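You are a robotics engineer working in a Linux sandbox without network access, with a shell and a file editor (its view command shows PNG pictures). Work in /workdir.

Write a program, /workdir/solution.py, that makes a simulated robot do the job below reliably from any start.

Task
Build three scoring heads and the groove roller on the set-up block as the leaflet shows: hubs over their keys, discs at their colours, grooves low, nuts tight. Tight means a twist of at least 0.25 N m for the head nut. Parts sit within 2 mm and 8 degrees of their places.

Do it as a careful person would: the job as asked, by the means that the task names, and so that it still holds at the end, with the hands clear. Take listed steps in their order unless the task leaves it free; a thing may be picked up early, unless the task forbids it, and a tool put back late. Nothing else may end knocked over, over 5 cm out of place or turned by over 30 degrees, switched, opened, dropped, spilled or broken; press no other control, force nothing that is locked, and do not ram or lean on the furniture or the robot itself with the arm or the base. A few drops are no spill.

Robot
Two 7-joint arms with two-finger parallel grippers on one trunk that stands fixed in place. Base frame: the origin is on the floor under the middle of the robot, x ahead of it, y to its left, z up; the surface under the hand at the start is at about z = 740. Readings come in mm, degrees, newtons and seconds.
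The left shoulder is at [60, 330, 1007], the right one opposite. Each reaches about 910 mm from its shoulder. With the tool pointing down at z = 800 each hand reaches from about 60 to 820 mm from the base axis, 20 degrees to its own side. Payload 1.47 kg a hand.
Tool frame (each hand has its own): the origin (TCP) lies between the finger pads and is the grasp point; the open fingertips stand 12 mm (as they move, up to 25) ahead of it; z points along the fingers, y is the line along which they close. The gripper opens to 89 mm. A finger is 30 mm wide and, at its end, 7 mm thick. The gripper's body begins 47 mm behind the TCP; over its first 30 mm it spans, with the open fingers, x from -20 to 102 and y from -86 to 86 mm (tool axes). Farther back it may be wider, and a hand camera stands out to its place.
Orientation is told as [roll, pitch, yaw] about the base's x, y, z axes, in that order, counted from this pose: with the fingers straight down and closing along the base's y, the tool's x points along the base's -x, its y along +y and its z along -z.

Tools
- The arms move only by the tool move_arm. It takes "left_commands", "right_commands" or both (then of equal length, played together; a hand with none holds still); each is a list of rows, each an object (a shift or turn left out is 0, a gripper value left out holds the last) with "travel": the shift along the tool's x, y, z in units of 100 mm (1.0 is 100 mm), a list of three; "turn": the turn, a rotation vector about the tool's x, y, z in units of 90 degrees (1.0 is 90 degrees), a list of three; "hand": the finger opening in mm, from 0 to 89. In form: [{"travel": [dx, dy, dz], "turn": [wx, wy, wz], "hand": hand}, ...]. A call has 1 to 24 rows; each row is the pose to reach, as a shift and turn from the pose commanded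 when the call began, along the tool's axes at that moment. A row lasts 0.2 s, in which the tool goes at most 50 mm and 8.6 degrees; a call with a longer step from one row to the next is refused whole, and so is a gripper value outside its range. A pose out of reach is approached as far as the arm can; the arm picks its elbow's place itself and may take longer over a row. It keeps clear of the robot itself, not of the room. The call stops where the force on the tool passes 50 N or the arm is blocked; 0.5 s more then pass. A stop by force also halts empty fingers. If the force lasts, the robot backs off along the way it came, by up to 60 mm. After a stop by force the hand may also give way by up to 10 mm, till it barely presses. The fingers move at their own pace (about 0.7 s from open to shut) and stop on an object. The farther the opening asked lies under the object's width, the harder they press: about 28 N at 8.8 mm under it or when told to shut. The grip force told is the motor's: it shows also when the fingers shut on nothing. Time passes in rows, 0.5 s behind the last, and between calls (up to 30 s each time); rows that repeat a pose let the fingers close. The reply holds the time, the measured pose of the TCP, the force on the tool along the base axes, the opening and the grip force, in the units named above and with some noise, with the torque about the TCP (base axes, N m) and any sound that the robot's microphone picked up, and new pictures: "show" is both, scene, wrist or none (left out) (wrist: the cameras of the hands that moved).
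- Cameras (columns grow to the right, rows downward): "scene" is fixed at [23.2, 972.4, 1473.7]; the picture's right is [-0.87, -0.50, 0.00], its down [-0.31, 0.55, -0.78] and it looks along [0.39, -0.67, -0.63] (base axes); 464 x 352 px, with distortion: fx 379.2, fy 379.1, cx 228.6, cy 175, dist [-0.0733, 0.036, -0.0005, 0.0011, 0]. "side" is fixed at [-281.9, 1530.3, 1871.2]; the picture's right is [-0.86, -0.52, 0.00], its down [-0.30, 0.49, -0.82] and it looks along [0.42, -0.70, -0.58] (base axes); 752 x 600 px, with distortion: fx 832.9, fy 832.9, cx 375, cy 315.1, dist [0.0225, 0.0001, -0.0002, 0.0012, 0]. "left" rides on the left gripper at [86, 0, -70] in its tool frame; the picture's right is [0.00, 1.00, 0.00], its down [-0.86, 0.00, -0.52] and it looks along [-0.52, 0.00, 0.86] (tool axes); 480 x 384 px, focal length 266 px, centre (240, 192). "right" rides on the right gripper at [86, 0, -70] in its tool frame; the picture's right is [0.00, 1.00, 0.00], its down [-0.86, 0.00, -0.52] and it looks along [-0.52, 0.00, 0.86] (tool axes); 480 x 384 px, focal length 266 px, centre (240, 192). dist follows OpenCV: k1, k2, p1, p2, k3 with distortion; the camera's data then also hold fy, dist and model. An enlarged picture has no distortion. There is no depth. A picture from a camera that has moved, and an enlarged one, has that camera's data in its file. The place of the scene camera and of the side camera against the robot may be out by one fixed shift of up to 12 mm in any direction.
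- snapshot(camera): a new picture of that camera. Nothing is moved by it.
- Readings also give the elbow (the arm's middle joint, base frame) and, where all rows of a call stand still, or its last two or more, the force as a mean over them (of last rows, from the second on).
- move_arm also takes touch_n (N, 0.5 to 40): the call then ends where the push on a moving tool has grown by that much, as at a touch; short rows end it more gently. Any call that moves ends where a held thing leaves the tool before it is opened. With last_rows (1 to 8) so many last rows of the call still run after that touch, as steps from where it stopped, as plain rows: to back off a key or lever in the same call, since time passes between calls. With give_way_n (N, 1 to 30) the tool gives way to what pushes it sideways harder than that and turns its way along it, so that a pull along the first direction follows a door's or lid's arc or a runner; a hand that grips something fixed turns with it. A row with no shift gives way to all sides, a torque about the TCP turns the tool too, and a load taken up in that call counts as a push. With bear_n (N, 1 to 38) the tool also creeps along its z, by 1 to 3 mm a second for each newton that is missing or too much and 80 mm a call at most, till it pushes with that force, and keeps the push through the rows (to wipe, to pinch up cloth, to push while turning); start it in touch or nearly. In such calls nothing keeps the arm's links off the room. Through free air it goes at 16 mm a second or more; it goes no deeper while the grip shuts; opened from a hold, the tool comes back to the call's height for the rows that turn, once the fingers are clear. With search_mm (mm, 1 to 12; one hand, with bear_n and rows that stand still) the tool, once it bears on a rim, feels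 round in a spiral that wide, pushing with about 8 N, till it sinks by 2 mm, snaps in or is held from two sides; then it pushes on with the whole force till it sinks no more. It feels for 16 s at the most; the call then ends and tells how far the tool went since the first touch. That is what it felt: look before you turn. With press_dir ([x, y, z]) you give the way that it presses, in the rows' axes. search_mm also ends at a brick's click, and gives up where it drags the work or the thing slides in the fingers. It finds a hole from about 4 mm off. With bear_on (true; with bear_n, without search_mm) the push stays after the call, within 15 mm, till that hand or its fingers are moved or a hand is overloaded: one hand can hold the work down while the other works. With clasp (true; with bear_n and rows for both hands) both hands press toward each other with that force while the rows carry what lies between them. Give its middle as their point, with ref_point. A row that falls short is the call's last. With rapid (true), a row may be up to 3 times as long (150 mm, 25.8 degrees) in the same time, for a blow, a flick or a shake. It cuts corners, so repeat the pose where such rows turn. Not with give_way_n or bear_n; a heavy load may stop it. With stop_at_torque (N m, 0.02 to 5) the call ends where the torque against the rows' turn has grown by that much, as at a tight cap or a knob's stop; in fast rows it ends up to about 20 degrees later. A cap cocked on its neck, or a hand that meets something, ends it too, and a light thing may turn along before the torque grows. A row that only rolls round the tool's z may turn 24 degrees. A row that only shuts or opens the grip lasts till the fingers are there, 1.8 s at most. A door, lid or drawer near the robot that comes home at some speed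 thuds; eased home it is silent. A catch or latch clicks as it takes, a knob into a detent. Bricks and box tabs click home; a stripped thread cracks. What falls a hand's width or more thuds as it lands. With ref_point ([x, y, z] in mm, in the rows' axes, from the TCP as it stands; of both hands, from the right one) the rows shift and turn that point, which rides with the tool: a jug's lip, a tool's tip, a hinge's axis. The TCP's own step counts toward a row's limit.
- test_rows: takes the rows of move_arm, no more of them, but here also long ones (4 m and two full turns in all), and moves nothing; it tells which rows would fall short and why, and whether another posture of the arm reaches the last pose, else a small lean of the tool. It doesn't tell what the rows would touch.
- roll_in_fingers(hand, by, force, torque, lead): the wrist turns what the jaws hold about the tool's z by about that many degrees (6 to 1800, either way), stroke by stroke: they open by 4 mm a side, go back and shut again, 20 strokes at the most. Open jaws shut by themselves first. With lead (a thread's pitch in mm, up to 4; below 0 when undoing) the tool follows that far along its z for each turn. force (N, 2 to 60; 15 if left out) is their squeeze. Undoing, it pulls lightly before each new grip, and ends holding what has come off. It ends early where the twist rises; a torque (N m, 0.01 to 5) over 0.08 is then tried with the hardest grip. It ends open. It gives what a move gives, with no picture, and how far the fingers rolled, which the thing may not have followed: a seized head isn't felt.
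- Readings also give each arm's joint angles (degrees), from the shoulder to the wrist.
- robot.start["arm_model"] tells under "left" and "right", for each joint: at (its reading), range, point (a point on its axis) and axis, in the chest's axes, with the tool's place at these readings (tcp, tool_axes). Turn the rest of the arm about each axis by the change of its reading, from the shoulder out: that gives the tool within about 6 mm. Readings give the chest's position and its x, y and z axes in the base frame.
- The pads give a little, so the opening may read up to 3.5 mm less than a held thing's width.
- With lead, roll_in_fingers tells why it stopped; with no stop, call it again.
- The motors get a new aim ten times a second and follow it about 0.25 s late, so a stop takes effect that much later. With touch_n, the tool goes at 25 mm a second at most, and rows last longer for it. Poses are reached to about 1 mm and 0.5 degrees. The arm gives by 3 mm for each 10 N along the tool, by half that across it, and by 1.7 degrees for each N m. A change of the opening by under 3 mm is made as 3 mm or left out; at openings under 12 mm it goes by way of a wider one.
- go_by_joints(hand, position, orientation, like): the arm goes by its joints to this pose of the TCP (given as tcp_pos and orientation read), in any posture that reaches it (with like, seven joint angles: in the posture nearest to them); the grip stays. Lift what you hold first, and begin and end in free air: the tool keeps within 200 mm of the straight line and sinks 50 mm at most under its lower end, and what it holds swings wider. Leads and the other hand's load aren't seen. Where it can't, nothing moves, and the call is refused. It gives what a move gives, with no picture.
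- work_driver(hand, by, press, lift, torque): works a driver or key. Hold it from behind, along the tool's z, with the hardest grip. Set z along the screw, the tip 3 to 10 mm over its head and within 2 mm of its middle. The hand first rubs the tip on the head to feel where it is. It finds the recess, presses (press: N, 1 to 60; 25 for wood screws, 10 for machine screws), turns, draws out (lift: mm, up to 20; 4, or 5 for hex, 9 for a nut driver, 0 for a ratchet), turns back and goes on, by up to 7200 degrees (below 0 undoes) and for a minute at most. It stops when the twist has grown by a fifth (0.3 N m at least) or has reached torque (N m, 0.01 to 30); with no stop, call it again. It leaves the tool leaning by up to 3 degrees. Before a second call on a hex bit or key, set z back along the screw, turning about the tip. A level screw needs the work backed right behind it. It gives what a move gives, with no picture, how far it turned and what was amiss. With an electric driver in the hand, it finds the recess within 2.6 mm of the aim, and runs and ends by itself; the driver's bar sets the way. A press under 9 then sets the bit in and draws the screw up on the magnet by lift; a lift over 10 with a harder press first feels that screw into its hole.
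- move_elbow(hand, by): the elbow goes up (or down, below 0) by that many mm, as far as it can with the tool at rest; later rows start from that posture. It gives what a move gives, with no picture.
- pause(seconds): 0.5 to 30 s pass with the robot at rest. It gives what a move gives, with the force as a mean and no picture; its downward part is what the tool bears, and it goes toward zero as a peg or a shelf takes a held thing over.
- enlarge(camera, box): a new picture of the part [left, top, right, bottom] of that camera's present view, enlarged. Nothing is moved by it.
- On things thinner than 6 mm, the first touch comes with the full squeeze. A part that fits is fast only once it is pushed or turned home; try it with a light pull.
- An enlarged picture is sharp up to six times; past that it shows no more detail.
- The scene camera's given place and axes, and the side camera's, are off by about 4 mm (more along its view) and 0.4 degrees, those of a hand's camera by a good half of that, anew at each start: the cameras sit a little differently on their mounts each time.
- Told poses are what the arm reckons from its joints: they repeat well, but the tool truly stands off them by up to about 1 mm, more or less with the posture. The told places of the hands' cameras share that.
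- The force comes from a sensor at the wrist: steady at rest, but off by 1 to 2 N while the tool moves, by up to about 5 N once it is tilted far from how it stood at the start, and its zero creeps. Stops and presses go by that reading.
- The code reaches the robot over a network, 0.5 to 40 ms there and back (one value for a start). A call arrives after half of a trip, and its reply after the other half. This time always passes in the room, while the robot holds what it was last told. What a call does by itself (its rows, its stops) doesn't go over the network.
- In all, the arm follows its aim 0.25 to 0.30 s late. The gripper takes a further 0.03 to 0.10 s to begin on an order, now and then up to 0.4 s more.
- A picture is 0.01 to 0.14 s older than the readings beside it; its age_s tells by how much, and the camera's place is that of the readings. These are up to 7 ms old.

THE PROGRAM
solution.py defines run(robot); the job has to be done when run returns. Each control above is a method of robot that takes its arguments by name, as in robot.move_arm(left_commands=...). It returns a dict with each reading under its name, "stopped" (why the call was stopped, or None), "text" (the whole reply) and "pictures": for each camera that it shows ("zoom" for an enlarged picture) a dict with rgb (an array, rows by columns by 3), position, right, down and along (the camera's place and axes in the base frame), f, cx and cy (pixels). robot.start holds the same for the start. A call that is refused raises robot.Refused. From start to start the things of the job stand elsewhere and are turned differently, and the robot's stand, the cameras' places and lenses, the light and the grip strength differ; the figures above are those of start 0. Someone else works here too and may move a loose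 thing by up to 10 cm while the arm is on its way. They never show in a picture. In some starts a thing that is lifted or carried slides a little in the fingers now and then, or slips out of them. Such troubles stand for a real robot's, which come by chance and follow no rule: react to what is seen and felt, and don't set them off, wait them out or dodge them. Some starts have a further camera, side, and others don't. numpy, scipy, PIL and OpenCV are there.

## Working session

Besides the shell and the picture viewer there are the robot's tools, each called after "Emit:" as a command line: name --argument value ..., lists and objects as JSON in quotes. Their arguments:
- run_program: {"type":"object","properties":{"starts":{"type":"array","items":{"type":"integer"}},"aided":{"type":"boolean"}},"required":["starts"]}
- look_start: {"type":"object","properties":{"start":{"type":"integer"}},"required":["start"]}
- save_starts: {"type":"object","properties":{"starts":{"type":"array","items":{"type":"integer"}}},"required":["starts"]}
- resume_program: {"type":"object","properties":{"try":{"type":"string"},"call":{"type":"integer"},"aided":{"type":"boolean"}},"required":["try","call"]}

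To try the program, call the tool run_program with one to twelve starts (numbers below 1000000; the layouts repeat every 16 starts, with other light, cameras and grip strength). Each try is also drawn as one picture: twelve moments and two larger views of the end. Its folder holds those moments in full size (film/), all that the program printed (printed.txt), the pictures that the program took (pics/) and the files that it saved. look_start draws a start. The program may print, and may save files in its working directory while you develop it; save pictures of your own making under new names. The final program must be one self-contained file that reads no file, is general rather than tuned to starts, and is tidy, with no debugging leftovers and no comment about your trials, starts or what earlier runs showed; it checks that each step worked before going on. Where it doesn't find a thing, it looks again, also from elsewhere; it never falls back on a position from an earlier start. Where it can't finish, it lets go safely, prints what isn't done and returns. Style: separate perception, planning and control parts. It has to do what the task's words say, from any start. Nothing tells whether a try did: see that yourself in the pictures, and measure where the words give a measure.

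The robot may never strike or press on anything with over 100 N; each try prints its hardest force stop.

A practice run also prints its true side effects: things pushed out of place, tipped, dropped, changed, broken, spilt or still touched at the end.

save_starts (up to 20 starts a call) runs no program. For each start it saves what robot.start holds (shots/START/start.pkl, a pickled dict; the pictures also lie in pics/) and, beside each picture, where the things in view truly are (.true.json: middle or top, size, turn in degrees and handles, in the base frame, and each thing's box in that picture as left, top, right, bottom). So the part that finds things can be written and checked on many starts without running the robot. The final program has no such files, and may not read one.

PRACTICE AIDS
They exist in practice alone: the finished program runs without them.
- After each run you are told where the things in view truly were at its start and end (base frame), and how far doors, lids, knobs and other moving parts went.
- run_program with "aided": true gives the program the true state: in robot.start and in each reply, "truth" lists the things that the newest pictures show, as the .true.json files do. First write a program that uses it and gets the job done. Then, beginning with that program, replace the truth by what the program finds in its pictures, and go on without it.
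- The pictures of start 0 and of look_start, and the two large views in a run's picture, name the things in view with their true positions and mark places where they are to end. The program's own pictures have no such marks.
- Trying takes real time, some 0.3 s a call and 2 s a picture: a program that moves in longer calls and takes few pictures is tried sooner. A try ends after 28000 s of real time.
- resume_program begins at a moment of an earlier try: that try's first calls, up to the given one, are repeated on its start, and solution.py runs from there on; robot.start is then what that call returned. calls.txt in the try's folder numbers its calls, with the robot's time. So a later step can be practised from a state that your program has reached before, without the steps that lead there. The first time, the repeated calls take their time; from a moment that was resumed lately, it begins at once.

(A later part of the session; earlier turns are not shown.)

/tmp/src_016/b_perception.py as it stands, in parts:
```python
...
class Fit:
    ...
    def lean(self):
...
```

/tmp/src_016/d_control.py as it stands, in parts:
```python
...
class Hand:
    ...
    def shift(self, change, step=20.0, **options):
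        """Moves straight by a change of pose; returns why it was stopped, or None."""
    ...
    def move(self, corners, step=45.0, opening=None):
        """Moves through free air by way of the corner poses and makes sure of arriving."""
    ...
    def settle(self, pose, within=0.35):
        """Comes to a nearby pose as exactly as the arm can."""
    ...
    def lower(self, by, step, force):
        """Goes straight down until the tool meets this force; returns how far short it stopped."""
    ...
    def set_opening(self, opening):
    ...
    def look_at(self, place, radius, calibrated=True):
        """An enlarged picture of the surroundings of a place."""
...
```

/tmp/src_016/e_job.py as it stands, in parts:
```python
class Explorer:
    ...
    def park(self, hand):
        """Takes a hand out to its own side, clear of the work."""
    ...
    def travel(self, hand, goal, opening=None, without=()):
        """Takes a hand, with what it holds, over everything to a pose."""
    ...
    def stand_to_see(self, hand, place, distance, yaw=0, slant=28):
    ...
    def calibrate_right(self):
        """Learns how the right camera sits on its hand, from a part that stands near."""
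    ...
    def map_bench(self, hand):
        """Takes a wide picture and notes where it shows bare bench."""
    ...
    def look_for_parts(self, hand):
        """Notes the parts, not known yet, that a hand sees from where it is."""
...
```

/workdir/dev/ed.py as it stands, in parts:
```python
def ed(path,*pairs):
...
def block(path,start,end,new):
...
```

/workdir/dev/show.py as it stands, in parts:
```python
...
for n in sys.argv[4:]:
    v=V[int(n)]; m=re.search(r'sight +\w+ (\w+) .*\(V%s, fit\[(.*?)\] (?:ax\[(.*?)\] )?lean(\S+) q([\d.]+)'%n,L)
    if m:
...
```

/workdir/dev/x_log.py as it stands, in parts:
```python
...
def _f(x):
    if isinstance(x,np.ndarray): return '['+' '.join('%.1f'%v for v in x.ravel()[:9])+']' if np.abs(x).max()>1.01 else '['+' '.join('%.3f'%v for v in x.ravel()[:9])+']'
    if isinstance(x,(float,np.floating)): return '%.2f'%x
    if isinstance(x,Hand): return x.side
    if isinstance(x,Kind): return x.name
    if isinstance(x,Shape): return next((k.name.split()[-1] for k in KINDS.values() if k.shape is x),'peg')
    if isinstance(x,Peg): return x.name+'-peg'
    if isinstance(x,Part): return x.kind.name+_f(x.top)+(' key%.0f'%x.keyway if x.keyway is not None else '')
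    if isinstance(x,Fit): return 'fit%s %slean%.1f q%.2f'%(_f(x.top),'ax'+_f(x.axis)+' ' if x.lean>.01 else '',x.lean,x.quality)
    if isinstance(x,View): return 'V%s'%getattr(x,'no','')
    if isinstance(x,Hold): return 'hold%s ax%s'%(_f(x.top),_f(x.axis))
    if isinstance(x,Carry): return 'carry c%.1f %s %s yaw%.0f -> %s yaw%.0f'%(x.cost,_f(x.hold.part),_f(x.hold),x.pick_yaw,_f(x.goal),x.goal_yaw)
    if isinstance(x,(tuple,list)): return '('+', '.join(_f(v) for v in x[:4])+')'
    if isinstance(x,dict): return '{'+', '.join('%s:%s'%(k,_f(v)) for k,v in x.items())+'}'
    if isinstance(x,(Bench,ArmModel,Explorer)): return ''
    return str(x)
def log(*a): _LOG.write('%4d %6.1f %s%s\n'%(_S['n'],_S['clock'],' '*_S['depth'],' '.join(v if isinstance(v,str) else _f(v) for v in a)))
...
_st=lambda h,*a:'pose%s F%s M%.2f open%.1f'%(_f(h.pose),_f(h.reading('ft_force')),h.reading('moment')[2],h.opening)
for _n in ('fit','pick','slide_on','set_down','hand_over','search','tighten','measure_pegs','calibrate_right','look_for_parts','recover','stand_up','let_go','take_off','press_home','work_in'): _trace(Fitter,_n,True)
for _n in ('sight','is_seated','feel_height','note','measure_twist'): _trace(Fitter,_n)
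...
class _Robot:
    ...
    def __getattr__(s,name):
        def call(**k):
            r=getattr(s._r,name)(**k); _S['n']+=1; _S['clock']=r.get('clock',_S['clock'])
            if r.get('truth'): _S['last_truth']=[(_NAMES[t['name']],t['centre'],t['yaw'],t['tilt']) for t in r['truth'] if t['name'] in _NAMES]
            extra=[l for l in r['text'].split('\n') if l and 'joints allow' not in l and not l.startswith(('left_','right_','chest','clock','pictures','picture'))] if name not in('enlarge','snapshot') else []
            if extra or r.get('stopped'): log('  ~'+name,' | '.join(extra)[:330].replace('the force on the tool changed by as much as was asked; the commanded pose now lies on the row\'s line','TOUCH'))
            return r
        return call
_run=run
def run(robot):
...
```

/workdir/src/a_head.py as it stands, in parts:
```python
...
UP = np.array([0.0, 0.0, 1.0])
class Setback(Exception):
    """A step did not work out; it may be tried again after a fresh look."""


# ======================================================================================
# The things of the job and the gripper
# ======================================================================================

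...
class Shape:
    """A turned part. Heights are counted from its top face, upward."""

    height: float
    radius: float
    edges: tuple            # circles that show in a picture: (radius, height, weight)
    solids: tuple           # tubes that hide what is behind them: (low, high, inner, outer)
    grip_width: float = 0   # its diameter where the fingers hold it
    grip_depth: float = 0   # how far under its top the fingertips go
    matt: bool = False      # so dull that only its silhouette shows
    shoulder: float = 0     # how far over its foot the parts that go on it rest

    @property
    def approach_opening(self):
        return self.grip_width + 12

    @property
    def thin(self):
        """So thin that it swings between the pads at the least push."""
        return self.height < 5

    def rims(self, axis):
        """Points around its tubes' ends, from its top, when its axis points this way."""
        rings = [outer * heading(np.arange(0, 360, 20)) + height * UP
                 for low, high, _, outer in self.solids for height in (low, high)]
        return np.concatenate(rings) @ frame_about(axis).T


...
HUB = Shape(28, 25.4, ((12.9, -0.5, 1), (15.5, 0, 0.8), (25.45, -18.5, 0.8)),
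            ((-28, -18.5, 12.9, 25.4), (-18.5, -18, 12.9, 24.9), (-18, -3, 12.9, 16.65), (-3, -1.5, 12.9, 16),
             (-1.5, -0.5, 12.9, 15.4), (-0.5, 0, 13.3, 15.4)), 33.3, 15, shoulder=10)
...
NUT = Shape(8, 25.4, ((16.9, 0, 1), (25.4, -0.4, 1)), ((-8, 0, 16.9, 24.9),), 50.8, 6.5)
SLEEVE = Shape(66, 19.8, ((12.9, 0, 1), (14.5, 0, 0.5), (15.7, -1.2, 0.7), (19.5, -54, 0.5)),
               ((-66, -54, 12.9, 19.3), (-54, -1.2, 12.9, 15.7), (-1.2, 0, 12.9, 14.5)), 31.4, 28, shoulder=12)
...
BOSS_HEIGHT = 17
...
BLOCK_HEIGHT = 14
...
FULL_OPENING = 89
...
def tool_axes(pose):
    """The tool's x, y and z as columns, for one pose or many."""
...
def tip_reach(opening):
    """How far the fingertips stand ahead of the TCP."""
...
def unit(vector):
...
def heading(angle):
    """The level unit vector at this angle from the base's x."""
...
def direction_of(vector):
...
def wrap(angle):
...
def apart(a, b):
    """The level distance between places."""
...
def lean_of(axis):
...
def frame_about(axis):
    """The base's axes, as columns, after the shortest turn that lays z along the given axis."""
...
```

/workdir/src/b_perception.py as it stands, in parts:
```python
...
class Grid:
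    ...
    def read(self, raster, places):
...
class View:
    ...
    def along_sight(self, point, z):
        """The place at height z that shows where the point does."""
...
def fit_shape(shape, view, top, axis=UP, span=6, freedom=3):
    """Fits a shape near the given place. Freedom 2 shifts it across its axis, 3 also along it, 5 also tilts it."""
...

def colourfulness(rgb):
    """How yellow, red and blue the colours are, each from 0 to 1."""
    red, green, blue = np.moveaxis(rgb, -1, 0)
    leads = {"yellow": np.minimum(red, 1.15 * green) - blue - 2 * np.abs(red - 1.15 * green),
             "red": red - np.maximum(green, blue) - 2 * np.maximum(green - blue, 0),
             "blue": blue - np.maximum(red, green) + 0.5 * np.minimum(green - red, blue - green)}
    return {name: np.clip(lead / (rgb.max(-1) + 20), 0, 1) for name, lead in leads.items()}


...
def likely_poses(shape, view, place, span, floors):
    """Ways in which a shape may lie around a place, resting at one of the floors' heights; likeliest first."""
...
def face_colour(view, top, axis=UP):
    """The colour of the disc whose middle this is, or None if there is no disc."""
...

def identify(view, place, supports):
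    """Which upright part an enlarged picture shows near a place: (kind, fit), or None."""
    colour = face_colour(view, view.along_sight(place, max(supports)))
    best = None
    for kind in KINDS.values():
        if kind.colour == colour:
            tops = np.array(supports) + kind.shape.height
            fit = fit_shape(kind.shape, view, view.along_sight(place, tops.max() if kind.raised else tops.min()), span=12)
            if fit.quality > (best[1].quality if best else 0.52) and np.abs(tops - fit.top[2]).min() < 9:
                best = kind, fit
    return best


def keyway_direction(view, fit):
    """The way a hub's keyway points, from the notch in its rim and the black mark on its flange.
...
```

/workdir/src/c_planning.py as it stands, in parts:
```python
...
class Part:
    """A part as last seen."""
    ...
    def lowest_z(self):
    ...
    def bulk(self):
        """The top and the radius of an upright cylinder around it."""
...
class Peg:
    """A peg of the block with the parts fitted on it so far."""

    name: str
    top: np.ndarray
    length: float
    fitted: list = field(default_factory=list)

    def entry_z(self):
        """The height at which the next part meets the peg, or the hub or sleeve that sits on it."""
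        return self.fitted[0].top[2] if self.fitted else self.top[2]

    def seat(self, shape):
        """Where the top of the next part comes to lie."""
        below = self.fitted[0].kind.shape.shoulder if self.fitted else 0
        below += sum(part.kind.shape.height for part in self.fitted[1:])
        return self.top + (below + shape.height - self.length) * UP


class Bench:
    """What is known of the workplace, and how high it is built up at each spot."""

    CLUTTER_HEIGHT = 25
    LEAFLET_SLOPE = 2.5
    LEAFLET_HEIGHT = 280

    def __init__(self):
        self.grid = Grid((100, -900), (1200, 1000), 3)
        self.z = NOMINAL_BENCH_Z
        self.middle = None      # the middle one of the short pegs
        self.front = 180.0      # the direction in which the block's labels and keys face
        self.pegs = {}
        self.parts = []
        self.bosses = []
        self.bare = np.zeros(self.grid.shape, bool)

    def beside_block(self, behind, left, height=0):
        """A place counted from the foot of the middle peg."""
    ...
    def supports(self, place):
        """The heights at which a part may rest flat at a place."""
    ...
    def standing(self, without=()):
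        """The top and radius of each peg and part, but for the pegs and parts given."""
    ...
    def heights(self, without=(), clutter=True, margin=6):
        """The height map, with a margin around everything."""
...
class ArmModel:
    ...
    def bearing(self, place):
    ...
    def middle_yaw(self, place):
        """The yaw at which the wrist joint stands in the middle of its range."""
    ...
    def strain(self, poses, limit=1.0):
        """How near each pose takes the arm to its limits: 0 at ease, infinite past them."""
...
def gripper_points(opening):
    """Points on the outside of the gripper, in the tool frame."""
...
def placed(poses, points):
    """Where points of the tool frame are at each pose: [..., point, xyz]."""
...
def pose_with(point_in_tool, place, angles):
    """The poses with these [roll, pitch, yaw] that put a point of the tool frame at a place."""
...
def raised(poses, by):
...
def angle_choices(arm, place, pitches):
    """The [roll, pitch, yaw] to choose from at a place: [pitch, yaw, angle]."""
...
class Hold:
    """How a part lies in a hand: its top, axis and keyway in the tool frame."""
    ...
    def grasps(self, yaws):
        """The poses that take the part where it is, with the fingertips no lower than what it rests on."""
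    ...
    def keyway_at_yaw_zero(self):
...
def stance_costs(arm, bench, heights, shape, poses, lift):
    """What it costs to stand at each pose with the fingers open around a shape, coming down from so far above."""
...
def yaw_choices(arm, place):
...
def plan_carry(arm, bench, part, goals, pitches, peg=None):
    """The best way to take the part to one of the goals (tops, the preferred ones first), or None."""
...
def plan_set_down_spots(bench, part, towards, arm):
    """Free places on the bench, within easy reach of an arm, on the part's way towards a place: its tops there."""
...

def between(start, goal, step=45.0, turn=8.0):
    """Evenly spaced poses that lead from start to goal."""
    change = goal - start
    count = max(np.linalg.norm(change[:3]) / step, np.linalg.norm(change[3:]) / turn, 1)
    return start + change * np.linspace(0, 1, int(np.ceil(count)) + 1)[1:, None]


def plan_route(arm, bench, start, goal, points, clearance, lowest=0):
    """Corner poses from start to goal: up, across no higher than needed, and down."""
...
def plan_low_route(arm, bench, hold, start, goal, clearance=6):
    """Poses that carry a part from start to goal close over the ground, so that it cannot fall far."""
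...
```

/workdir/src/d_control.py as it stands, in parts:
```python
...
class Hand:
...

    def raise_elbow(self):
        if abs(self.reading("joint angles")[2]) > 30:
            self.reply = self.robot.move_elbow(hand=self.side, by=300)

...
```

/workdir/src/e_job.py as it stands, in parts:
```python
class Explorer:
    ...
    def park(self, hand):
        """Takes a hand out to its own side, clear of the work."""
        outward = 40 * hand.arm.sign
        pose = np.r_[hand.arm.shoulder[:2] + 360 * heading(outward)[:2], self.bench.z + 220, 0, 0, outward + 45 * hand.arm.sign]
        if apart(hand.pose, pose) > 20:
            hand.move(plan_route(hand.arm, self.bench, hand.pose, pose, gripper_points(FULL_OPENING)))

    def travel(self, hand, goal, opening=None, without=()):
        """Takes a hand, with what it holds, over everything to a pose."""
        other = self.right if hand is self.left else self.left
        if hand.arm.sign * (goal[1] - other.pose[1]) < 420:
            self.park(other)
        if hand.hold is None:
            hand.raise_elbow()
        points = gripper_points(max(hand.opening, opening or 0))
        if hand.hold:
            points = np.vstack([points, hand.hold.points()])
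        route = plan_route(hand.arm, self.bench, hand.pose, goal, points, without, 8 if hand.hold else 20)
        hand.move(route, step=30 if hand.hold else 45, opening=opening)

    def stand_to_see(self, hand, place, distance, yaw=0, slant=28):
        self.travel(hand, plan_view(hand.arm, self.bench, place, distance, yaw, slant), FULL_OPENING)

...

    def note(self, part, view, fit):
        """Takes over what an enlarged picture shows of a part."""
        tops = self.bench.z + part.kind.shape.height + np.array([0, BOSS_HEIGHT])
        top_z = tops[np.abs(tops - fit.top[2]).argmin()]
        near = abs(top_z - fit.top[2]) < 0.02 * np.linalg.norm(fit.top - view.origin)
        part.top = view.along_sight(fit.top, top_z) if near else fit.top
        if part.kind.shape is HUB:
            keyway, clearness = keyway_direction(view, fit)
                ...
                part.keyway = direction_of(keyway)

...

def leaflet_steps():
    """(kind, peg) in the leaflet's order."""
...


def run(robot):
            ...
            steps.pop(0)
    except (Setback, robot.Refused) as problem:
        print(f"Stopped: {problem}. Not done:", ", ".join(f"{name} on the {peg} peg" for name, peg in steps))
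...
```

```bash
cd /workdir && cat > /tmp/e4.py <<'E'
exec(open('/workdir/dev/ed.py').read())
ed('b_perception.py','def colourfulness(rgb):','''def fit_leaning(shape, view, top, axis, span):
    """Fits a shape with the given axis, or with another if the picture speaks clearly for that."""
    as_expected = fit_shape(shape, view, top, axis, span)
    free = fit_shape(shape, view, as_expected.top, axis, span=0, freedom=5)
    margin = -0.05 if shape is SLEEVE else 0.06
    return free if free.quality > as_expected.quality + margin else as_expected


def colourfulness(rgb):''')
ed('c_planning.py','''        return self.top + (below + shape.height - self.length) * UP
''','''        return self.top + (below + shape.height - self.length) * UP

    def has_caught(self, part):
        """Whether a part lies over this peg, home or not."""
        return apart(part.top, self.top) < 6 and lean_of(part.axis) < 20

    def is_home(self, part):
        seat = self.seat(part.kind.shape)
        return apart(part.top, seat) < 2.5 and abs(part.top[2] - seat[2]) < 1.8 and lean_of(part.axis) < 3
''','''        self.bosses = []
''','''        self.bosses = []
        self.lost = []          # parts that are no longer where they were last seen
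''')
block('e_job.py','    def travel(self','    def stand_to_see','''    def travel(self, hand, goal, opening=None):
        """Takes a hand to a pose: high over everything if empty, close over the ground if it holds a part."""
        other = self.right if hand is self.left else self.left
        if hand.arm.sign * (goal[1] - other.pose[1]) < 420:
            self.park(other)
        if hand.hold:
            hand.move(plan_low_route(hand.arm, self.bench, hand.hold, hand.pose, goal), step=15)
        else:
            hand.raise_elbow()
            points = gripper_points(max(hand.opening, opening or 0))
            hand.move(plan_route(hand.arm, self.bench, hand.pose, goal, points, 15, self.bench.z + SLEEVE.height), opening=opening)

''')
ed('e_job.py','''        if apart(hand.pose, pose) > 20:
            hand.move(plan_route(hand.arm, self.bench, hand.pose, pose, gripper_points(FULL_OPENING)))''','''        if apart(hand.pose, pose) > 20:
            hand.move(plan_route(hand.arm, self.bench, hand.pose, pose, gripper_points(FULL_OPENING), 30))''')
block('e_job.py','    def note(self','def leaflet_steps','''    def look_for_fallen(self, hand, kind, place):
        """Notes a part of this kind if one lies, in whatever way, around a place."""
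        bench, shape = self.bench, kind.shape
        floors = bench.z + np.array([0, 12, 24, 36])
        known = [top for top, _ in bench.standing([peg for peg in bench.pegs.values() if peg.takes_next(kind)])]
        view, tried = hand.look_at(place, 120), []
        for guess in likely_poses(shape, view, place, 80, floors):
            if len(tried) > 3 or guess.quality < 0.25:
                break
            if any(apart(view.along_sight(guess.top, top[2]), top) < 18 for top in known + tried):
                continue
            tried.append(guess.top)
            close = hand.look_at(guess.top - guess.axis * shape.height / 3, shape.extent + 18)
            fits = [fit_shape(shape, close, start.top, start.axis, span=2, freedom=5)
                    for start in [guess, *likely_poses(shape, close, guess.top, 10, floors)[:10]]]
            fit = max(fits, key=lambda fit: fit.quality)
            rests_at = Part(kind, fit.top, fit.axis).lowest_z() - bench.z
            if shows(kind, close, fit, 0.5) and -5 < rests_at < 85 and all(apart(fit.top, top) > 12 for top in known):
                bench.parts.append(Part(kind, fit.top))
                return self.note(bench.parts[-1], close, fit)

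    def note(self, part, view, fit):
        """Takes over what an enlarged picture shows of a part. One that stands flat is set on its support."""
        bench, shape = self.bench, part.kind.shape
        support = min(bench.supports(fit.top), key=lambda z: abs(z + shape.height - fit.top[2]))
        stands = lean_of(fit.axis) < 2 and abs(support + shape.height - fit.top[2]) < 0.022 * np.linalg.norm(fit.top - view.origin)
        part.top, part.axis = (view.along_sight(fit.top, support + shape.height), UP) if stands else (fit.top, fit.axis)
        part.on_boss = stands and support > bench.z + BLOCK_HEIGHT + 1
        if stands and support == bench.z:
            bench.bare |= apart(bench.grid.xy, part.top) < shape.radius + 6
        if shape is HUB:
            keyway, clearness = keyway_direction(view, fit)
            if clearness > 0.4 or part.keyway is None:
                part.keyway = direction_of(keyway @ frame_about(fit.axis))

    def survey(self):
        bench = self.bench
        for hand, behind, left in ((self.left, -40, 0), (self.left, -40, 310), (self.left, 70, 310),
                                   (self.right, -40, -260), (self.right, -40, -430), (self.right, 170, -370)):
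            self.stand_to_see(hand, bench.beside_block(behind, left), 330)
            self.look_for_parts(hand)
        bench.bosses = [np.r_[part.top[:2], bench.z + BOSS_HEIGHT] for part in bench.parts if part.on_boss]

    def search(self, kind, near):
        """Looks for one more part of a kind, first around a place and then all over the bench."""
        bench, count = self.bench, sum(part.kind is kind for part in self.bench.parts)
        for spot, turn in plan_search(bench, near):
            hand = self.left if apart(spot, self.left.arm.shoulder) < apart(spot, self.right.arm.shoulder) + 120 else self.right
            try:
                self.stand_to_see(hand, spot, 230, hand.arm.middle_yaw(spot) + hand.arm.sign * turn, slant=25)
            except Setback:
                continue
            for look in (lambda: self.look_for_fallen(hand, kind, spot), lambda: self.look_for_parts(hand)):
                look()
                if sum(part.kind is kind for part in bench.parts) > count:
                    return
        raise Impasse(f"no {kind.name} was found")


class Fitter(Explorer):
    """Carries the parts to their pegs and fits them."""

    ATTEMPTS = 10

    def sight(self, hand, shape, top, axis, span):
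        view = hand.look_at(top - axis * shape.height / 3, shape.extent + span + 4)
        return view, fit_leaning(shape, view, top, axis, span)

    def check_place(self, hand, part, span):
        """Makes sure that a part is where it should be, and measures it anew."""
        view, fit = self.sight(hand, part.kind.shape, part.top, part.axis, span)
        if not shows(part.kind, view, fit, 0.42) or abs(fit.top[2] - part.top[2]) > 8:
            self.bench.parts.remove(part)
            self.bench.lost.append(part)
            raise Setback(f"the {part.kind.name} is not where it should be")
        self.note(part, view, fit)

    def reach_for(self, hand, hold, yaw):
        """Brings the open fingers around a part, looking at it on the way."""
        part = hold.part
        shape = part.kind.shape
        hover = shape.grip_depth + 22 + shape.radius * np.hypot(*part.axis[:2])
        self.travel(hand, raised(hold.grasps(yaw), hover), shape.approach_opening)
        self.map_bench(hand)
        self.check_place(hand, part, 12)
        hand.settle(raised(hold.grasps(yaw), hover - 12), within=0.7)
        if hand.lower(hand.pose[2] - hold.grasps(yaw)[2], 3, 4) > 2.5:
            raise Setback(f"the fingers met something beside the {part.kind.name}")
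        self.check_place(hand, part, 4)
        if np.linalg.norm(hold.grasps(yaw)[:3] - hand.pose[:3]) > 4:
            raise Setback(f"the {part.kind.name} is not between the fingers")

    def pick(self, hand, carry):
        part = carry.hold.part
        self.reach_for(hand, carry.hold, carry.pick_yaw)
        axes = tool_axes(hand.pose)
        keyway = None if part.keyway is None else frame_about(part.axis) @ heading(part.keyway) @ axes
        hand.hold = Hold(part, (part.top - hand.pose[:3]) @ axes * [1, 0, 1], unit(part.axis @ axes * [1, 0, 1]), keyway)
        self.bench.parts.remove(part)
        hand.set_opening(part.kind.shape.grip_width - 10)
        hand.lower(-8, 4, 20)
        hand.check_grip()

    def measure_hold(self, hand):
        """Looks how the part really lies between the fingers; tells whether it could be made out."""
        hand.check_grip()
        hold, pose = hand.hold, hand.pose
        shape, axes = hold.part.kind.shape, tool_axes(pose)
        view, fit = self.sight(hand, shape, hold.part.top, hold.part.axis, span=8)
        if fit.quality < 0.35:
            return False
        hold.top, hold.axis = (fit.top - pose[:3]) @ axes, fit.axis @ axes
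        if shape is HUB:
            keyway, clearness = keyway_direction(view, fit)
            if clearness > 0.4 and keyway @ axes @ hold.keyway > np.cos(np.radians(25)):
                hold.keyway = keyway @ axes
        return True

    def let_go(self, hand, resting_top):
        """Opens the fingers, lifts them clear and looks whether the part has come to rest as meant."""
        hold, part = hand.hold, hand.hold.part
        if hold.keyway is not None:
            part.keyway = direction_of(tool_axes(hand.pose) @ hold.keyway)
        part.top, part.axis, hand.hold = resting_top, UP, None
        self.bench.parts.append(part)
        hand.set_opening(part.kind.shape.approach_opening)
        hand.move(raised(hand.pose, part.kind.shape.grip_depth + 22), step=15)
        self.check_place(hand, part, 4)

    def set_down(self, hand, top, yaw):
        """Stands the held part on the bench."""
        hold = hand.hold
        self.travel(hand, raised(hold.poses(top, yaw), 10))
        if self.measure_hold(hand):
            hand.settle(raised(hold.poses(top, yaw), 7), within=1)
        hand.lower(16, 1.5, 3)
        hand.check_grip()
        self.let_go(hand, np.r_[hold.part.top[:2], top[2]])

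    def bring_nearer(self, part, peg):
        """Stands a part upright where the left hand can take it well, with either hand."""
        spots = plan_set_down_spots(self.bench, part, peg.top, self.left.arm)
        pitches = (0, -8, -15, 10, 20, 30, 38, 45) if lean_of(part.axis) < 45 else (-30, -22, 45, 52, 60, 68, 75)
        carries = {hand: plan_carry(hand.arm, self.bench, part, spots, pitches) for hand in (self.right, self.left)}
        hand = min(carries, key=lambda hand: carries[hand].cost if carries[hand] else np.inf)
        if carries[hand] is None:
            raise Setback(f"the {part.kind.name} cannot be gripped where it is")
        if not hand.calibrated:
            self.calibrate_right()
        self.pick(hand, carries[hand])
        self.set_down(hand, carries[hand].goal, carries[hand].goal_yaw)

    def pose_over_peg(self, hold, peg, yaw, gap, offset=(0, 0, 0)):
        if hold.keyway is not None:
            yaw += wrap(self.bench.front - hold.keyway_at_yaw_zero() - yaw) + offset[2]
        return hold.poses(np.r_[peg.top[:2] + offset[:2], peg.entry_z() + hold.part.kind.shape.height + gap], yaw)

    def slide_on(self, hand, peg, yaw):
        """Lowers the held part over the peg: a thin ring or a nut onto the neck's cone, anything else all the way."""
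        hold = hand.hold
        shape = hold.part.kind.shape
        self.travel(hand, self.pose_over_peg(hold, peg, yaw, 9))
        end_z = peg.entry_z() + shape.height - 3 if shape is NUT else peg.seat(shape)[2]
        for offset in ((0, 0, 0), (0, 0, 0), (1, 0, 3), (-1, 0, -3), (0, 1, 6), (0, -1, -6)):
            if not self.measure_hold(hand) or lean_of(hold.part.axis) > 20:
                break
            hand.settle(self.pose_over_peg(hold, peg, yaw, 2, offset))
            if shape.thin:
                hand.lower(3.8, 1, 2.5)
                return hand.check_grip()
            for force in (5, 10):
                hand.lower(placed(hand.pose, hold.top[None])[0, 2] - end_z + 2, 1.5, force)
                hand.check_grip()
                if hold.part.top[2] < end_z + 1.5:
                    return
            hand.move(raised(hand.pose, peg.entry_z() + shape.height + 6 - hold.part.top[2]), step=4)
        raise Setback(f"the {hold.part.kind.name} does not go on the {peg.name} peg")

    def tighten(self, hand, peg):
        """Runs down the nut that the fingers are around, until the twist has risen."""
        for _ in range(4):
            hand.reply = self.robot.roll_in_fingers(hand=hand.side, by=1800, force=15, torque=0.35, lead=1.5)
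            if hand.reply["stopped"]:
                break
        peg.tight = "torque asked for" in (hand.reply["stopped"] or "")

    def press_home(self, hand, part, peg):
        """Pushes a ring that hangs on the hub's neck down, with a fingertip on either side of the neck."""
        opening = HUB.grip_width + 5
        yaws = yaw_choices(hand.arm, peg.top)
        poses = pose_with([0, 0, tip_reach(opening)], np.r_[peg.top[:2], part.bulk()[0][2] + 6], angle_choices(hand.arm, peg.top, [0])[0])
        across_slope = np.abs(np.cos(np.radians(yaws - direction_of(part.axis))))
        pose = poses[np.argmin(hand.arm.strain(poses) + 2 * across_slope + np.abs(yaws - hand.arm.bearing(peg.top) - 25) / 120)]
        self.travel(hand, pose, opening)
        hand.settle(pose)
        hand.lower(part.bulk()[0][2] + 8 - peg.seat(part.kind.shape)[2], 1.5, 8)
        hand.move(raised(pose, 10), step=15)
        hand.set_opening(FULL_OPENING)
        part.top, part.axis = peg.seat(part.kind.shape), UP
        self.check_place(hand, part, 3)

    def advance(self, part, peg):
        """Takes a part one step further: nearer to its peg, onto it, or home on it."""
        hand, shape = self.left, part.kind.shape
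        if shape.thin and peg.has_caught(part):
            return self.press_home(hand, part, peg)
        pitches = (0,) if shape is NUT else (0, -8, -15, 10)
        carry = plan_carry(hand.arm, self.bench, part, [peg.seat(shape)], pitches, peg)
        if carry is None:
            return self.bring_nearer(part, peg)
        if shape is NUT and peg.has_caught(part) and lean_of(part.axis) < 3:
            self.reach_for(hand, carry.hold, carry.goal_yaw)
            hand.hold = carry.hold
            self.bench.parts.remove(part)
        else:
            self.pick(hand, carry)
            self.slide_on(hand, peg, carry.goal_yaw)
        if shape is NUT:
            self.tighten(hand, peg)
        self.let_go(hand, peg.seat(shape))

    def put_aside(self, hand):
        """Stands the held part on the nearest free spot."""
        part = hand.hold.part
        yaws = hand.pose[5] + np.array([0, -20, 20, -45, 45, -90, 90])
        for spot in plan_set_down_spots(self.bench, part, part.top, self.left.arm):
            poses = raised(hand.hold.poses(spot, yaws), 4)
            costs = stance_costs(hand.arm, self.bench, self.bench.heights(clutter=False), part.kind.shape, poses, 30)
            if np.isfinite(costs.min()):
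                return self.set_down(hand, spot, yaws[(costs + np.abs(yaws - yaws[0]) / 90).argmin()])

    def recover(self, hand):
        """After a setback, leaves a hand empty and clear of everything."""
        if hand.hold and hand.is_holding():
            try:
                self.put_aside(hand)
            except Setback as setback:
                print(f"While putting a part aside: {setback}")
        if hand.hold:
            if hand.is_holding():
                hand.lower(100, 3, 3)
                hand.set_opening(hand.hold.part.kind.shape.approach_opening)
            hand.hold.part.top = placed(hand.pose, hand.hold.top[None])[0]
            self.bench.lost.append(hand.hold.part)
            hand.hold = None
        if hand.pose[2] < self.bench.z + 115:
            hand.shift(np.r_[0, 0, self.bench.z + 120 - hand.pose[2], 0, 0, 0])

    def fit(self, kind, peg):
        """Gets a part of this kind home on the peg."""
        bench = self.bench
        for _ in range(self.ATTEMPTS):
            try:
                while bench.lost:
                    part = bench.lost.pop()
                    self.search(part.kind, part.top)
                if not any(part.kind is kind for part in bench.parts):
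                    self.search(kind, bench.beside_block(270, -350))
                part = min((part for part in bench.parts if part.kind is kind), key=lambda part: apart(part.top, peg.top))
                if peg.is_home(part) and (peg.tight or kind.shape is not NUT):
                    bench.parts.remove(part)
                    peg.fitted.append(Part(kind, peg.seat(kind.shape)))
                    return
                self.advance(part, peg)
            except Setback as setback:
                print(f"{kind.name.capitalize()} for the {peg.name} peg: {setback}")
                for hand in (self.left, self.right):
                    self.recover(hand)
        raise Impasse(f"the {kind.name} could not be fitted")


''')
ed('e_job.py','except (Setback, robot.Refused)','except (Setback, Impasse, robot.Refused)')
ed('a_head.py','''after a fresh look."""
''','''after a fresh look."""


class Impasse(Exception):
    """The job cannot be carried on."""
''','''    @property
    def thin(self):''','''    @property
    def extent(self):
        """The radius of a close-up that holds all of it."""
        return max(self.radius, self.height / 1.6)

    @property
    def thin(self):''')
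ed('b_perception.py','def identify(view','''def shows(kind, view, fit, least_quality):
    """Whether a fit has found a part of this kind."""
    return fit.quality > least_quality and (not kind.shape.thin or face_colour(view, fit.top, fit.axis) == kind.colour)


def identify(view''')
ed('c_planning.py','''    fitted: list = field(default_factory=list)
''','''    fitted: list = field(default_factory=list)
    tight: bool = False

    def takes_next(self, kind):
        return not any(part.kind is kind for part in self.fitted[-1:])
''','def between(start','''def plan_search(bench, near):
    """Where to look for a part, and with what turn of the wrist: around a place, then all over the bench."""
    near = np.r_[near[:2], bench.z]
    around = [near + 120 * heading(angle) for angle in range(0, 360, 60)]
    all_over = [bench.beside_block(behind, left) for behind in range(-150, 340, 120) for left in range(-540, 450, 120)
                if behind < 120 or left < -150]
    all_over.sort(key=lambda spot: apart(spot, near))
    return [(spot + 12 * UP, turn) for spots, turns in (([near], (-150, -60, 30, 120)), (around, (-150, -30, 90)), (all_over, (-150, 0)))
            for turn in turns for spot in spots]


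def between(start''')
ed('d_control.py','    def raise_elbow(self):','''    def is_holding(self):
        return -4 < self.opening - self.hold.part.kind.shape.grip_width < 2

    def check_grip(self):
        """Makes sure that the part is still between the fingers, and notes where that is."""
        part = self.hold.part
        part.top, part.axis = placed(self.pose, self.hold.top[None])[0], tool_axes(self.pose) @ self.hold.axis
        if not self.is_holding():
            raise Setback(f"the {part.kind.name} is not in the {self.side} hand")

    def raise_elbow(self):''')
ed('/workdir/dev/x_log.py',"""'ax'+_f(x.axis)+' ' if x.lean>.01 else '',x.lean""","""'ax'+_f(x.axis)+' ' if lean_of(x.axis)>.01 else '',lean_of(x.axis)""",
"return x.kind.name+_f(x.top)+","return x.kind.name+_f(x.top)+('ax'+_f(x.axis) if lean_of(x.axis)>2 else '')+",
"'hand_over'","'bring_nearer','look_for_fallen','put_aside'",
"if extra or r.get('stopped'): log(","if r.get('stopped') and 'left the tool' in r['stopped']: log('SLIP',_f(np.array(r['left_tcp_pos'])),_f(np.array(r['right_tcp_pos'])))\n            if extra or r.get('stopped'): log(",
"_run=run","def print(*a): log('PRINT',*a)\n_run=run")
E
python3 /tmp/e4.py; ./build.sh dev/x_log.py && python3 /tmp/t4.py 2>&1 | cut -c1-120 | head -19
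```

```text
010_start2 false+2nuts 14 missed [] {'left': [72.0, 96.0, 86.0], 'right': [71.0, 92.0, 82.0]}
011_start7 false+2nuts 20 missed [('collar', (893.0, -242.0))] {'left': [102.0, 128.0, 109.0], 'right': [99.0, 126.0, 11
012_start1 false+2nuts 11 missed [] {'left': [70.0, 89.0, 77.0], 'right': [74.0, 98.0, 87.0]}
012_start13 false+2nuts 13 missed [] {'left': [76.0, 106.0, 96.0], 'right': [84.0, 105.0, 93.0]}
012_start24 false+2nuts 10 missed [] {'left': [69.0, 91.0, 79.0], 'right': [92.0, 115.0, 100.0]}
012_start26 false+2nuts 11 missed [] {'left': [55.0, 74.0, 67.0], 'right': [76.0, 99.0, 89.0]}
012_start31 false+2nuts 12 missed [] {'left': [92.0, 116.0, 105.0], 'right': [100.0, 130.0, 123.0]}
012_start36 false+2nuts 16 missed [] {'left': [77.0, 93.0, 78.0], 'right': [91.0, 116.0, 101.0]}
washer [0.66 0.74 0.83]
yellow disc [0.97 0.97 0.99]
red disc [0.95 0.97 0.98]
blue disc [0.95 0.97 0.98]
hub [0.59 0.68 0.73]
sleeve [0.68 0.7  0.81]
collar [0.89 0.9  0.91]
nut [0.71 0.76 0.84]
roller [0.6  0.66 0.71]
[[-0.12 -0.81 -0.61  0.15  0.39 -0.14 -0.33 -0.5  -0.24  0.16 -0.55  0.1
   0.51 -0.45  0.26 -0.66 -0.04  0.15  0.07 -0.32 -0.31 -0.64 -0.06 -0.04
```

```bash
cd /workdir && cat > dev/sum.py <<'E'
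# usage: sum.py run-prefix   : key events of each try
import sys,glob,re
for f in sorted(glob.glob(f'/workdir/runs/{sys.argv[1]}*/log.txt')):
    L=open(f).read().split('\n'); print('==',f.split('/')[3],L[-2][:12],'fits',sum('>fit' in l for l in L))
    grip=None
    for i,l in enumerate(L):
        if 'lower' in l and ' -8 4 20' in l: grip=l
        if '>pick' in l: what=re.search(r'>pick +(\w+) carry \S+ ([a-z ]+)\[',l).groups()
        if 'SLIP' in l: print('  ',l[:11],'SLIP',*what,'from',re.search(r'pose\[(\S+ \S+ \S+)',grip)[1],'at',re.findall(r'\[(.*?)\]',l)[what[0]=='right'],'dt %.1f'%(float(l[4:11])-float(grip[4:11])))
        elif re.search(r'PRINT|Traceback|Error|>press_home|>put_aside|crack|thud|sound',l): print('  ',re.sub(' +',' ',l)[:170])
        elif 'note' in l and any('>look_for_fallen' in x for x in L[max(0,i-2):i]): print('  ',re.sub(' +',' ',l)[:170])
        elif 'measure_hold' in l:
            m=re.search(r'sight +\w+ (\w+) \[(.*?)\] \[(.*?)\] \d+ = \((V\d+), fit\[(.*?)\].*lean(\S+) q([\d.]+)',L[i-1]) or re.search(r'sight +\w+ (\w+) \[(.*?)\] \[(.*?)\] = \((V\d+), fit\[(.*?)\].*lean(\S+) q([\d.]+)',L[i-1])
            d=[float(b)-float(a) for a,b in zip(m[2].split(),m[5].split())]
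            if max(map(abs,d))>2 or float(m[6])>2.5 or float(m[7])<.55: print('  ',l[:11],'hold',m[1],m[4],'moved',[round(x,1) for x in d],'lean',m[6],'q',m[7])
E
```

```text
(no output)
```

Emit:
run_program --starts '[16,22,19,20]'

```text
start 16: the program ran to its end; ended at 998 s after 448 calls; force stops 0; side effects: none; picture: runs/017_start16/film.png
truly, at the start (base frame, mm): head hub middle [403.0, 60.0, 754.0], turned -109.0 degrees; head washer middle [412.0, 629.0, 759.0], turned -87.0 degrees; yellow head disc middle [613.0, 543.0, 758.0], turned -87.0 degrees; head washer middle [418.0, 531.0, 759.0], turned -87.0 degrees; head hub middle [470.0, -59.0, 754.0], turned 20.0 degrees; head washer middle [423.0, 433.0, 759.0], turned -87.0 degrees; red head disc middle [619.0, 445.0, 758.0], turned -17.0 degrees; head washer middle [510.0, 635.0, 759.0], turned -87.0 degrees; head hub middle [428.0, -138.0, 754.0], turned 105.0 degrees; head washer middle [516.0, 537.0, 759.0], turned -87.0 degrees; blue head disc middle [608.0, 640.0, 758.0], turned 53.0 degrees; head washer middle [521.0, 439.0, 759.0], turned -87.0 degrees; bearing sleeve middle [437.0, 140.0, 773.0], turned -160.0 degrees; groove roller middle [656.0, -142.0, 760.0], turned 128.0 degrees; end collar middle [695.0, -237.0, 746.0], turned -58.0 degrees; head nut middle [563.0, 6.0, 761.0], turned -94.0 degrees
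truly, at the end (base frame, mm): head hub middle [547.0, 314.0, 768.0], turned -93.0 degrees; head washer middle [547.0, 126.0, 771.0], turned -156.0 degrees; yellow head disc middle [547.0, 314.0, 768.0], turned -114.0 degrees; head washer middle [547.0, 314.0, 771.0], turned -123.0 degrees; head hub middle [547.0, 220.0, 768.0], turned -92.0 degrees; head washer middle [547.0, 220.0, 765.0], turned -119.0 degrees; red head disc middle [547.0, 219.0, 768.0], turned -44.0 degrees; head washer middle [547.0, 219.0, 771.0], turned -136.0 degrees; head hub middle [547.0, 126.0, 768.0], turned -94.0 degrees; head washer middle [547.0, 126.0, 765.0], turned -140.0 degrees; blue head disc middle [547.0, 126.0, 768.0], turned -4.0 degrees; head washer middle [547.0, 313.0, 765.0], turned -108.0 degrees; bearing sleeve middle [641.0, 173.0, 787.0], turned -161.0 degrees; groove roller middle [641.0, 173.0, 787.0], turned 147.0 degrees; end collar middle [641.0, 173.0, 813.0], turned -58.0 degrees; head nut middle [547.0, 314.0, 777.0], turned -105.0 degrees

start 22: the program ran to its end; ended at 1123 s after 533 calls; force stops 0; side effects: none; picture: runs/017_start22/film.png
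truly, at the start (base frame, mm): head hub middle [425.0, -28.0, 754.0], turned 31.0 degrees; head washer middle [400.0, 487.0, 759.0], turned -83.0 degrees; yellow head disc middle [606.0, 414.0, 758.0], turned -83.0 degrees; head washer middle [412.0, 389.0, 759.0], turned -83.0 degrees; head hub middle [417.0, -131.0, 754.0], turned -103.0 degrees; head washer middle [424.0, 292.0, 759.0], turned -83.0 degrees; red head disc middle [618.0, 316.0, 758.0], turned -13.0 degrees; head washer middle [497.0, 499.0, 759.0], turned -83.0 degrees; head hub middle [441.0, -215.0, 754.0], turned 8.0 degrees; head washer middle [509.0, 402.0, 759.0], turned -83.0 degrees; blue head disc middle [594.0, 511.0, 758.0], turned 57.0 degrees; head washer middle [521.0, 304.0, 759.0], turned -83.0 degrees; bearing sleeve middle [816.0, -127.0, 773.0], turned -43.0 degrees; groove roller middle [637.0, -193.0, 760.0], turned -115.0 degrees; end collar middle [611.0, -71.0, 746.0], turned -37.0 degrees; head nut middle [531.0, -92.0, 761.0], turned -91.0 degrees
truly, at the end (base frame, mm): head hub middle [547.0, 214.0, 768.0], turned -92.0 degrees; head washer middle [547.0, 26.0, 771.0], turned -144.0 degrees; yellow head disc middle [547.0, 214.0, 768.0], turned -108.0 degrees; head washer middle [547.0, 214.0, 771.0], turned -108.0 degrees; head hub middle [547.0, 120.0, 768.0], turned -93.0 degrees; head washer middle [547.0, 120.0, 765.0], turned -99.0 degrees; red head disc middle [547.0, 120.0, 768.0], turned -41.0 degrees; head washer middle [547.0, 120.0, 771.0], turned -131.0 degrees; head hub middle [547.0, 26.0, 768.0], turned -91.0 degrees; head washer middle [547.0, 26.0, 765.0], turned -126.0 degrees; blue head disc middle [547.0, 26.0, 768.0], turned 2.0 degrees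; head washer middle [547.0, 214.0, 765.0], turned -97.0 degrees; bearing sleeve middle [641.0, 73.0, 787.0], turned -44.0 degrees; groove roller middle [642.0, 73.0, 787.0], turned -81.0 degrees; end collar middle [641.0, 73.0, 813.0], turned -35.0 degrees; head nut middle [547.0, 214.0, 777.0], turned -106.0 degrees

start 19: the program ran to its end; ended at 1085 s after 483 calls; force stops 0; side effects: none; picture: runs/017_start19/film.png
truly, at the start (base frame, mm): head hub middle [363.0, 110.0, 754.0], turned 143.0 degrees; head washer middle [390.0, 636.0, 759.0], turned -92.0 degrees; yellow head disc middle [582.0, 530.0, 758.0], turned -92.0 degrees; head washer middle [386.0, 538.0, 759.0], turned -92.0 degrees; head hub middle [368.0, 3.0, 754.0], turned 45.0 degrees; head washer middle [382.0, 440.0, 759.0], turned -92.0 degrees; red head disc middle [578.0, 432.0, 758.0], turned -22.0 degrees; head washer middle [488.0, 632.0, 759.0], turned -92.0 degrees; head hub middle [377.0, -170.0, 754.0], turned 95.0 degrees; head washer middle [484.0, 534.0, 759.0], turned -92.0 degrees; blue head disc middle [586.0, 628.0, 758.0], turned 48.0 degrees; head washer middle [480.0, 436.0, 759.0], turned -92.0 degrees; bearing sleeve middle [603.0, -228.0, 773.0], turned -121.0 degrees; groove roller middle [616.0, 8.0, 760.0], turned -67.0 degrees; end collar middle [687.0, -168.0, 746.0], turned -121.0 degrees; head nut middle [520.0, 15.0, 761.0], turned -100.0 degrees
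truly, at the end (base frame, mm): head hub middle [497.0, 314.0, 768.0], turned -92.0 degrees; head washer middle [497.0, 126.0, 771.0], turned -158.0 degrees; yellow head disc middle [497.0, 314.0, 768.0], turned -122.0 degrees; head washer middle [497.0, 314.0, 771.0], turned -133.0 degrees; head hub middle [497.0, 220.0, 768.0], turned -93.0 degrees; head washer middle [497.0, 220.0, 765.0], turned -132.0 degrees; red head disc middle [497.0, 220.0, 768.0], turned -53.0 degrees; head washer middle [498.0, 220.0, 771.0], turned -148.0 degrees; head hub middle [497.0, 126.0, 768.0], turned -92.0 degrees; head washer middle [497.0, 126.0, 765.0], turned -144.0 degrees; blue head disc middle [497.0, 126.0, 768.0], turned -8.0 degrees; head washer middle [498.0, 314.0, 765.0], turned -113.0 degrees; bearing sleeve middle [591.0, 173.0, 787.0], turned -90.0 degrees; groove roller middle [592.0, 173.0, 787.0], turned -70.0 degrees; end collar middle [592.0, 172.0, 813.0], turned -125.0 degrees; head nut middle [497.0, 314.0, 777.0], turned -110.0 degrees

start 20: the program ran to its end; ended at 1242 s after 597 calls; force stops 0; side effects: none; picture: runs/017_start20/film.png
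truly, at the start (base frame, mm): head hub middle [467.0, 22.0, 754.0], turned -35.0 degrees; head washer middle [471.0, 532.0, 759.0], turned -92.0 degrees; yellow head disc middle [662.0, 426.0, 758.0], turned -92.0 degrees; head washer middle [466.0, 434.0, 759.0], turned -92.0 degrees; head hub middle [470.0, -214.0, 754.0], turned 117.0 degrees; head washer middle [462.0, 336.0, 759.0], turned -92.0 degrees; red head disc middle [658.0, 328.0, 758.0], turned -22.0 degrees; head washer middle [568.0, 528.0, 759.0], turned -92.0 degrees; head hub middle [475.0, -315.0, 754.0], turned -175.0 degrees; head washer middle [564.0, 430.0, 759.0], turned -92.0 degrees; blue head disc middle [666.0, 524.0, 758.0], turned 48.0 degrees; head washer middle [560.0, 332.0, 759.0], turned -92.0 degrees; bearing sleeve middle [672.0, -71.0, 773.0], turned -93.0 degrees; groove roller middle [692.0, -181.0, 760.0], turned -103.0 degrees; end collar middle [817.0, -168.0, 746.0], turned -140.0 degrees; head nut middle [595.0, -92.0, 761.0], turned -90.0 degrees
truly, at the end (base frame, mm): head hub middle [597.0, 214.0, 768.0], turned -94.0 degrees; head washer middle [597.0, 26.0, 771.0], turned -154.0 degrees; yellow head disc middle [597.0, 214.0, 768.0], turned -119.0 degrees; head washer middle [597.0, 214.0, 771.0], turned -124.0 degrees; head hub middle [597.0, 120.0, 768.0], turned -92.0 degrees; head washer middle [597.0, 120.0, 765.0], turned -115.0 degrees; red head disc middle [597.0, 119.0, 768.0], turned -46.0 degrees; head washer middle [597.0, 119.0, 771.0], turned -143.0 degrees; head hub middle [597.0, 26.0, 768.0], turned -93.0 degrees; head washer middle [597.0, 26.0, 765.0], turned -137.0 degrees; blue head disc middle [597.0, 26.0, 768.0], turned -4.0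 degrees; head washer middle [597.0, 214.0, 765.0], turned -109.0 degrees; bearing sleeve middle [691.0, 73.0, 787.0], turned -99.0 degrees; groove roller middle [691.0, 72.0, 787.0], turned -107.0 degrees; end collar middle [691.0, 73.0, 813.0], turned -174.0 degrees; head nut middle [597.0, 214.0, 777.0], turned -158.0 degrees
```

```bash
cd /workdir && python3 dev/sum.py 017 && cp solution.py /tmp/sol_017.py && grep -h "roll_in" runs/017*/log.txt | cut -c18-140 | sort | uniq -c | sort -rn | head -20
```

```text
== 017_start16  448  998.3  fits 18Traceback (most recent call last):
  File "/workdir/dev/sum.py", line 14, in <module>
    d=[float(b)-float(a) for a,b in zip(m[2].split(),m[5].split())]
                                        ~^^^
TypeError: 'NoneType' object is not subscriptable
```

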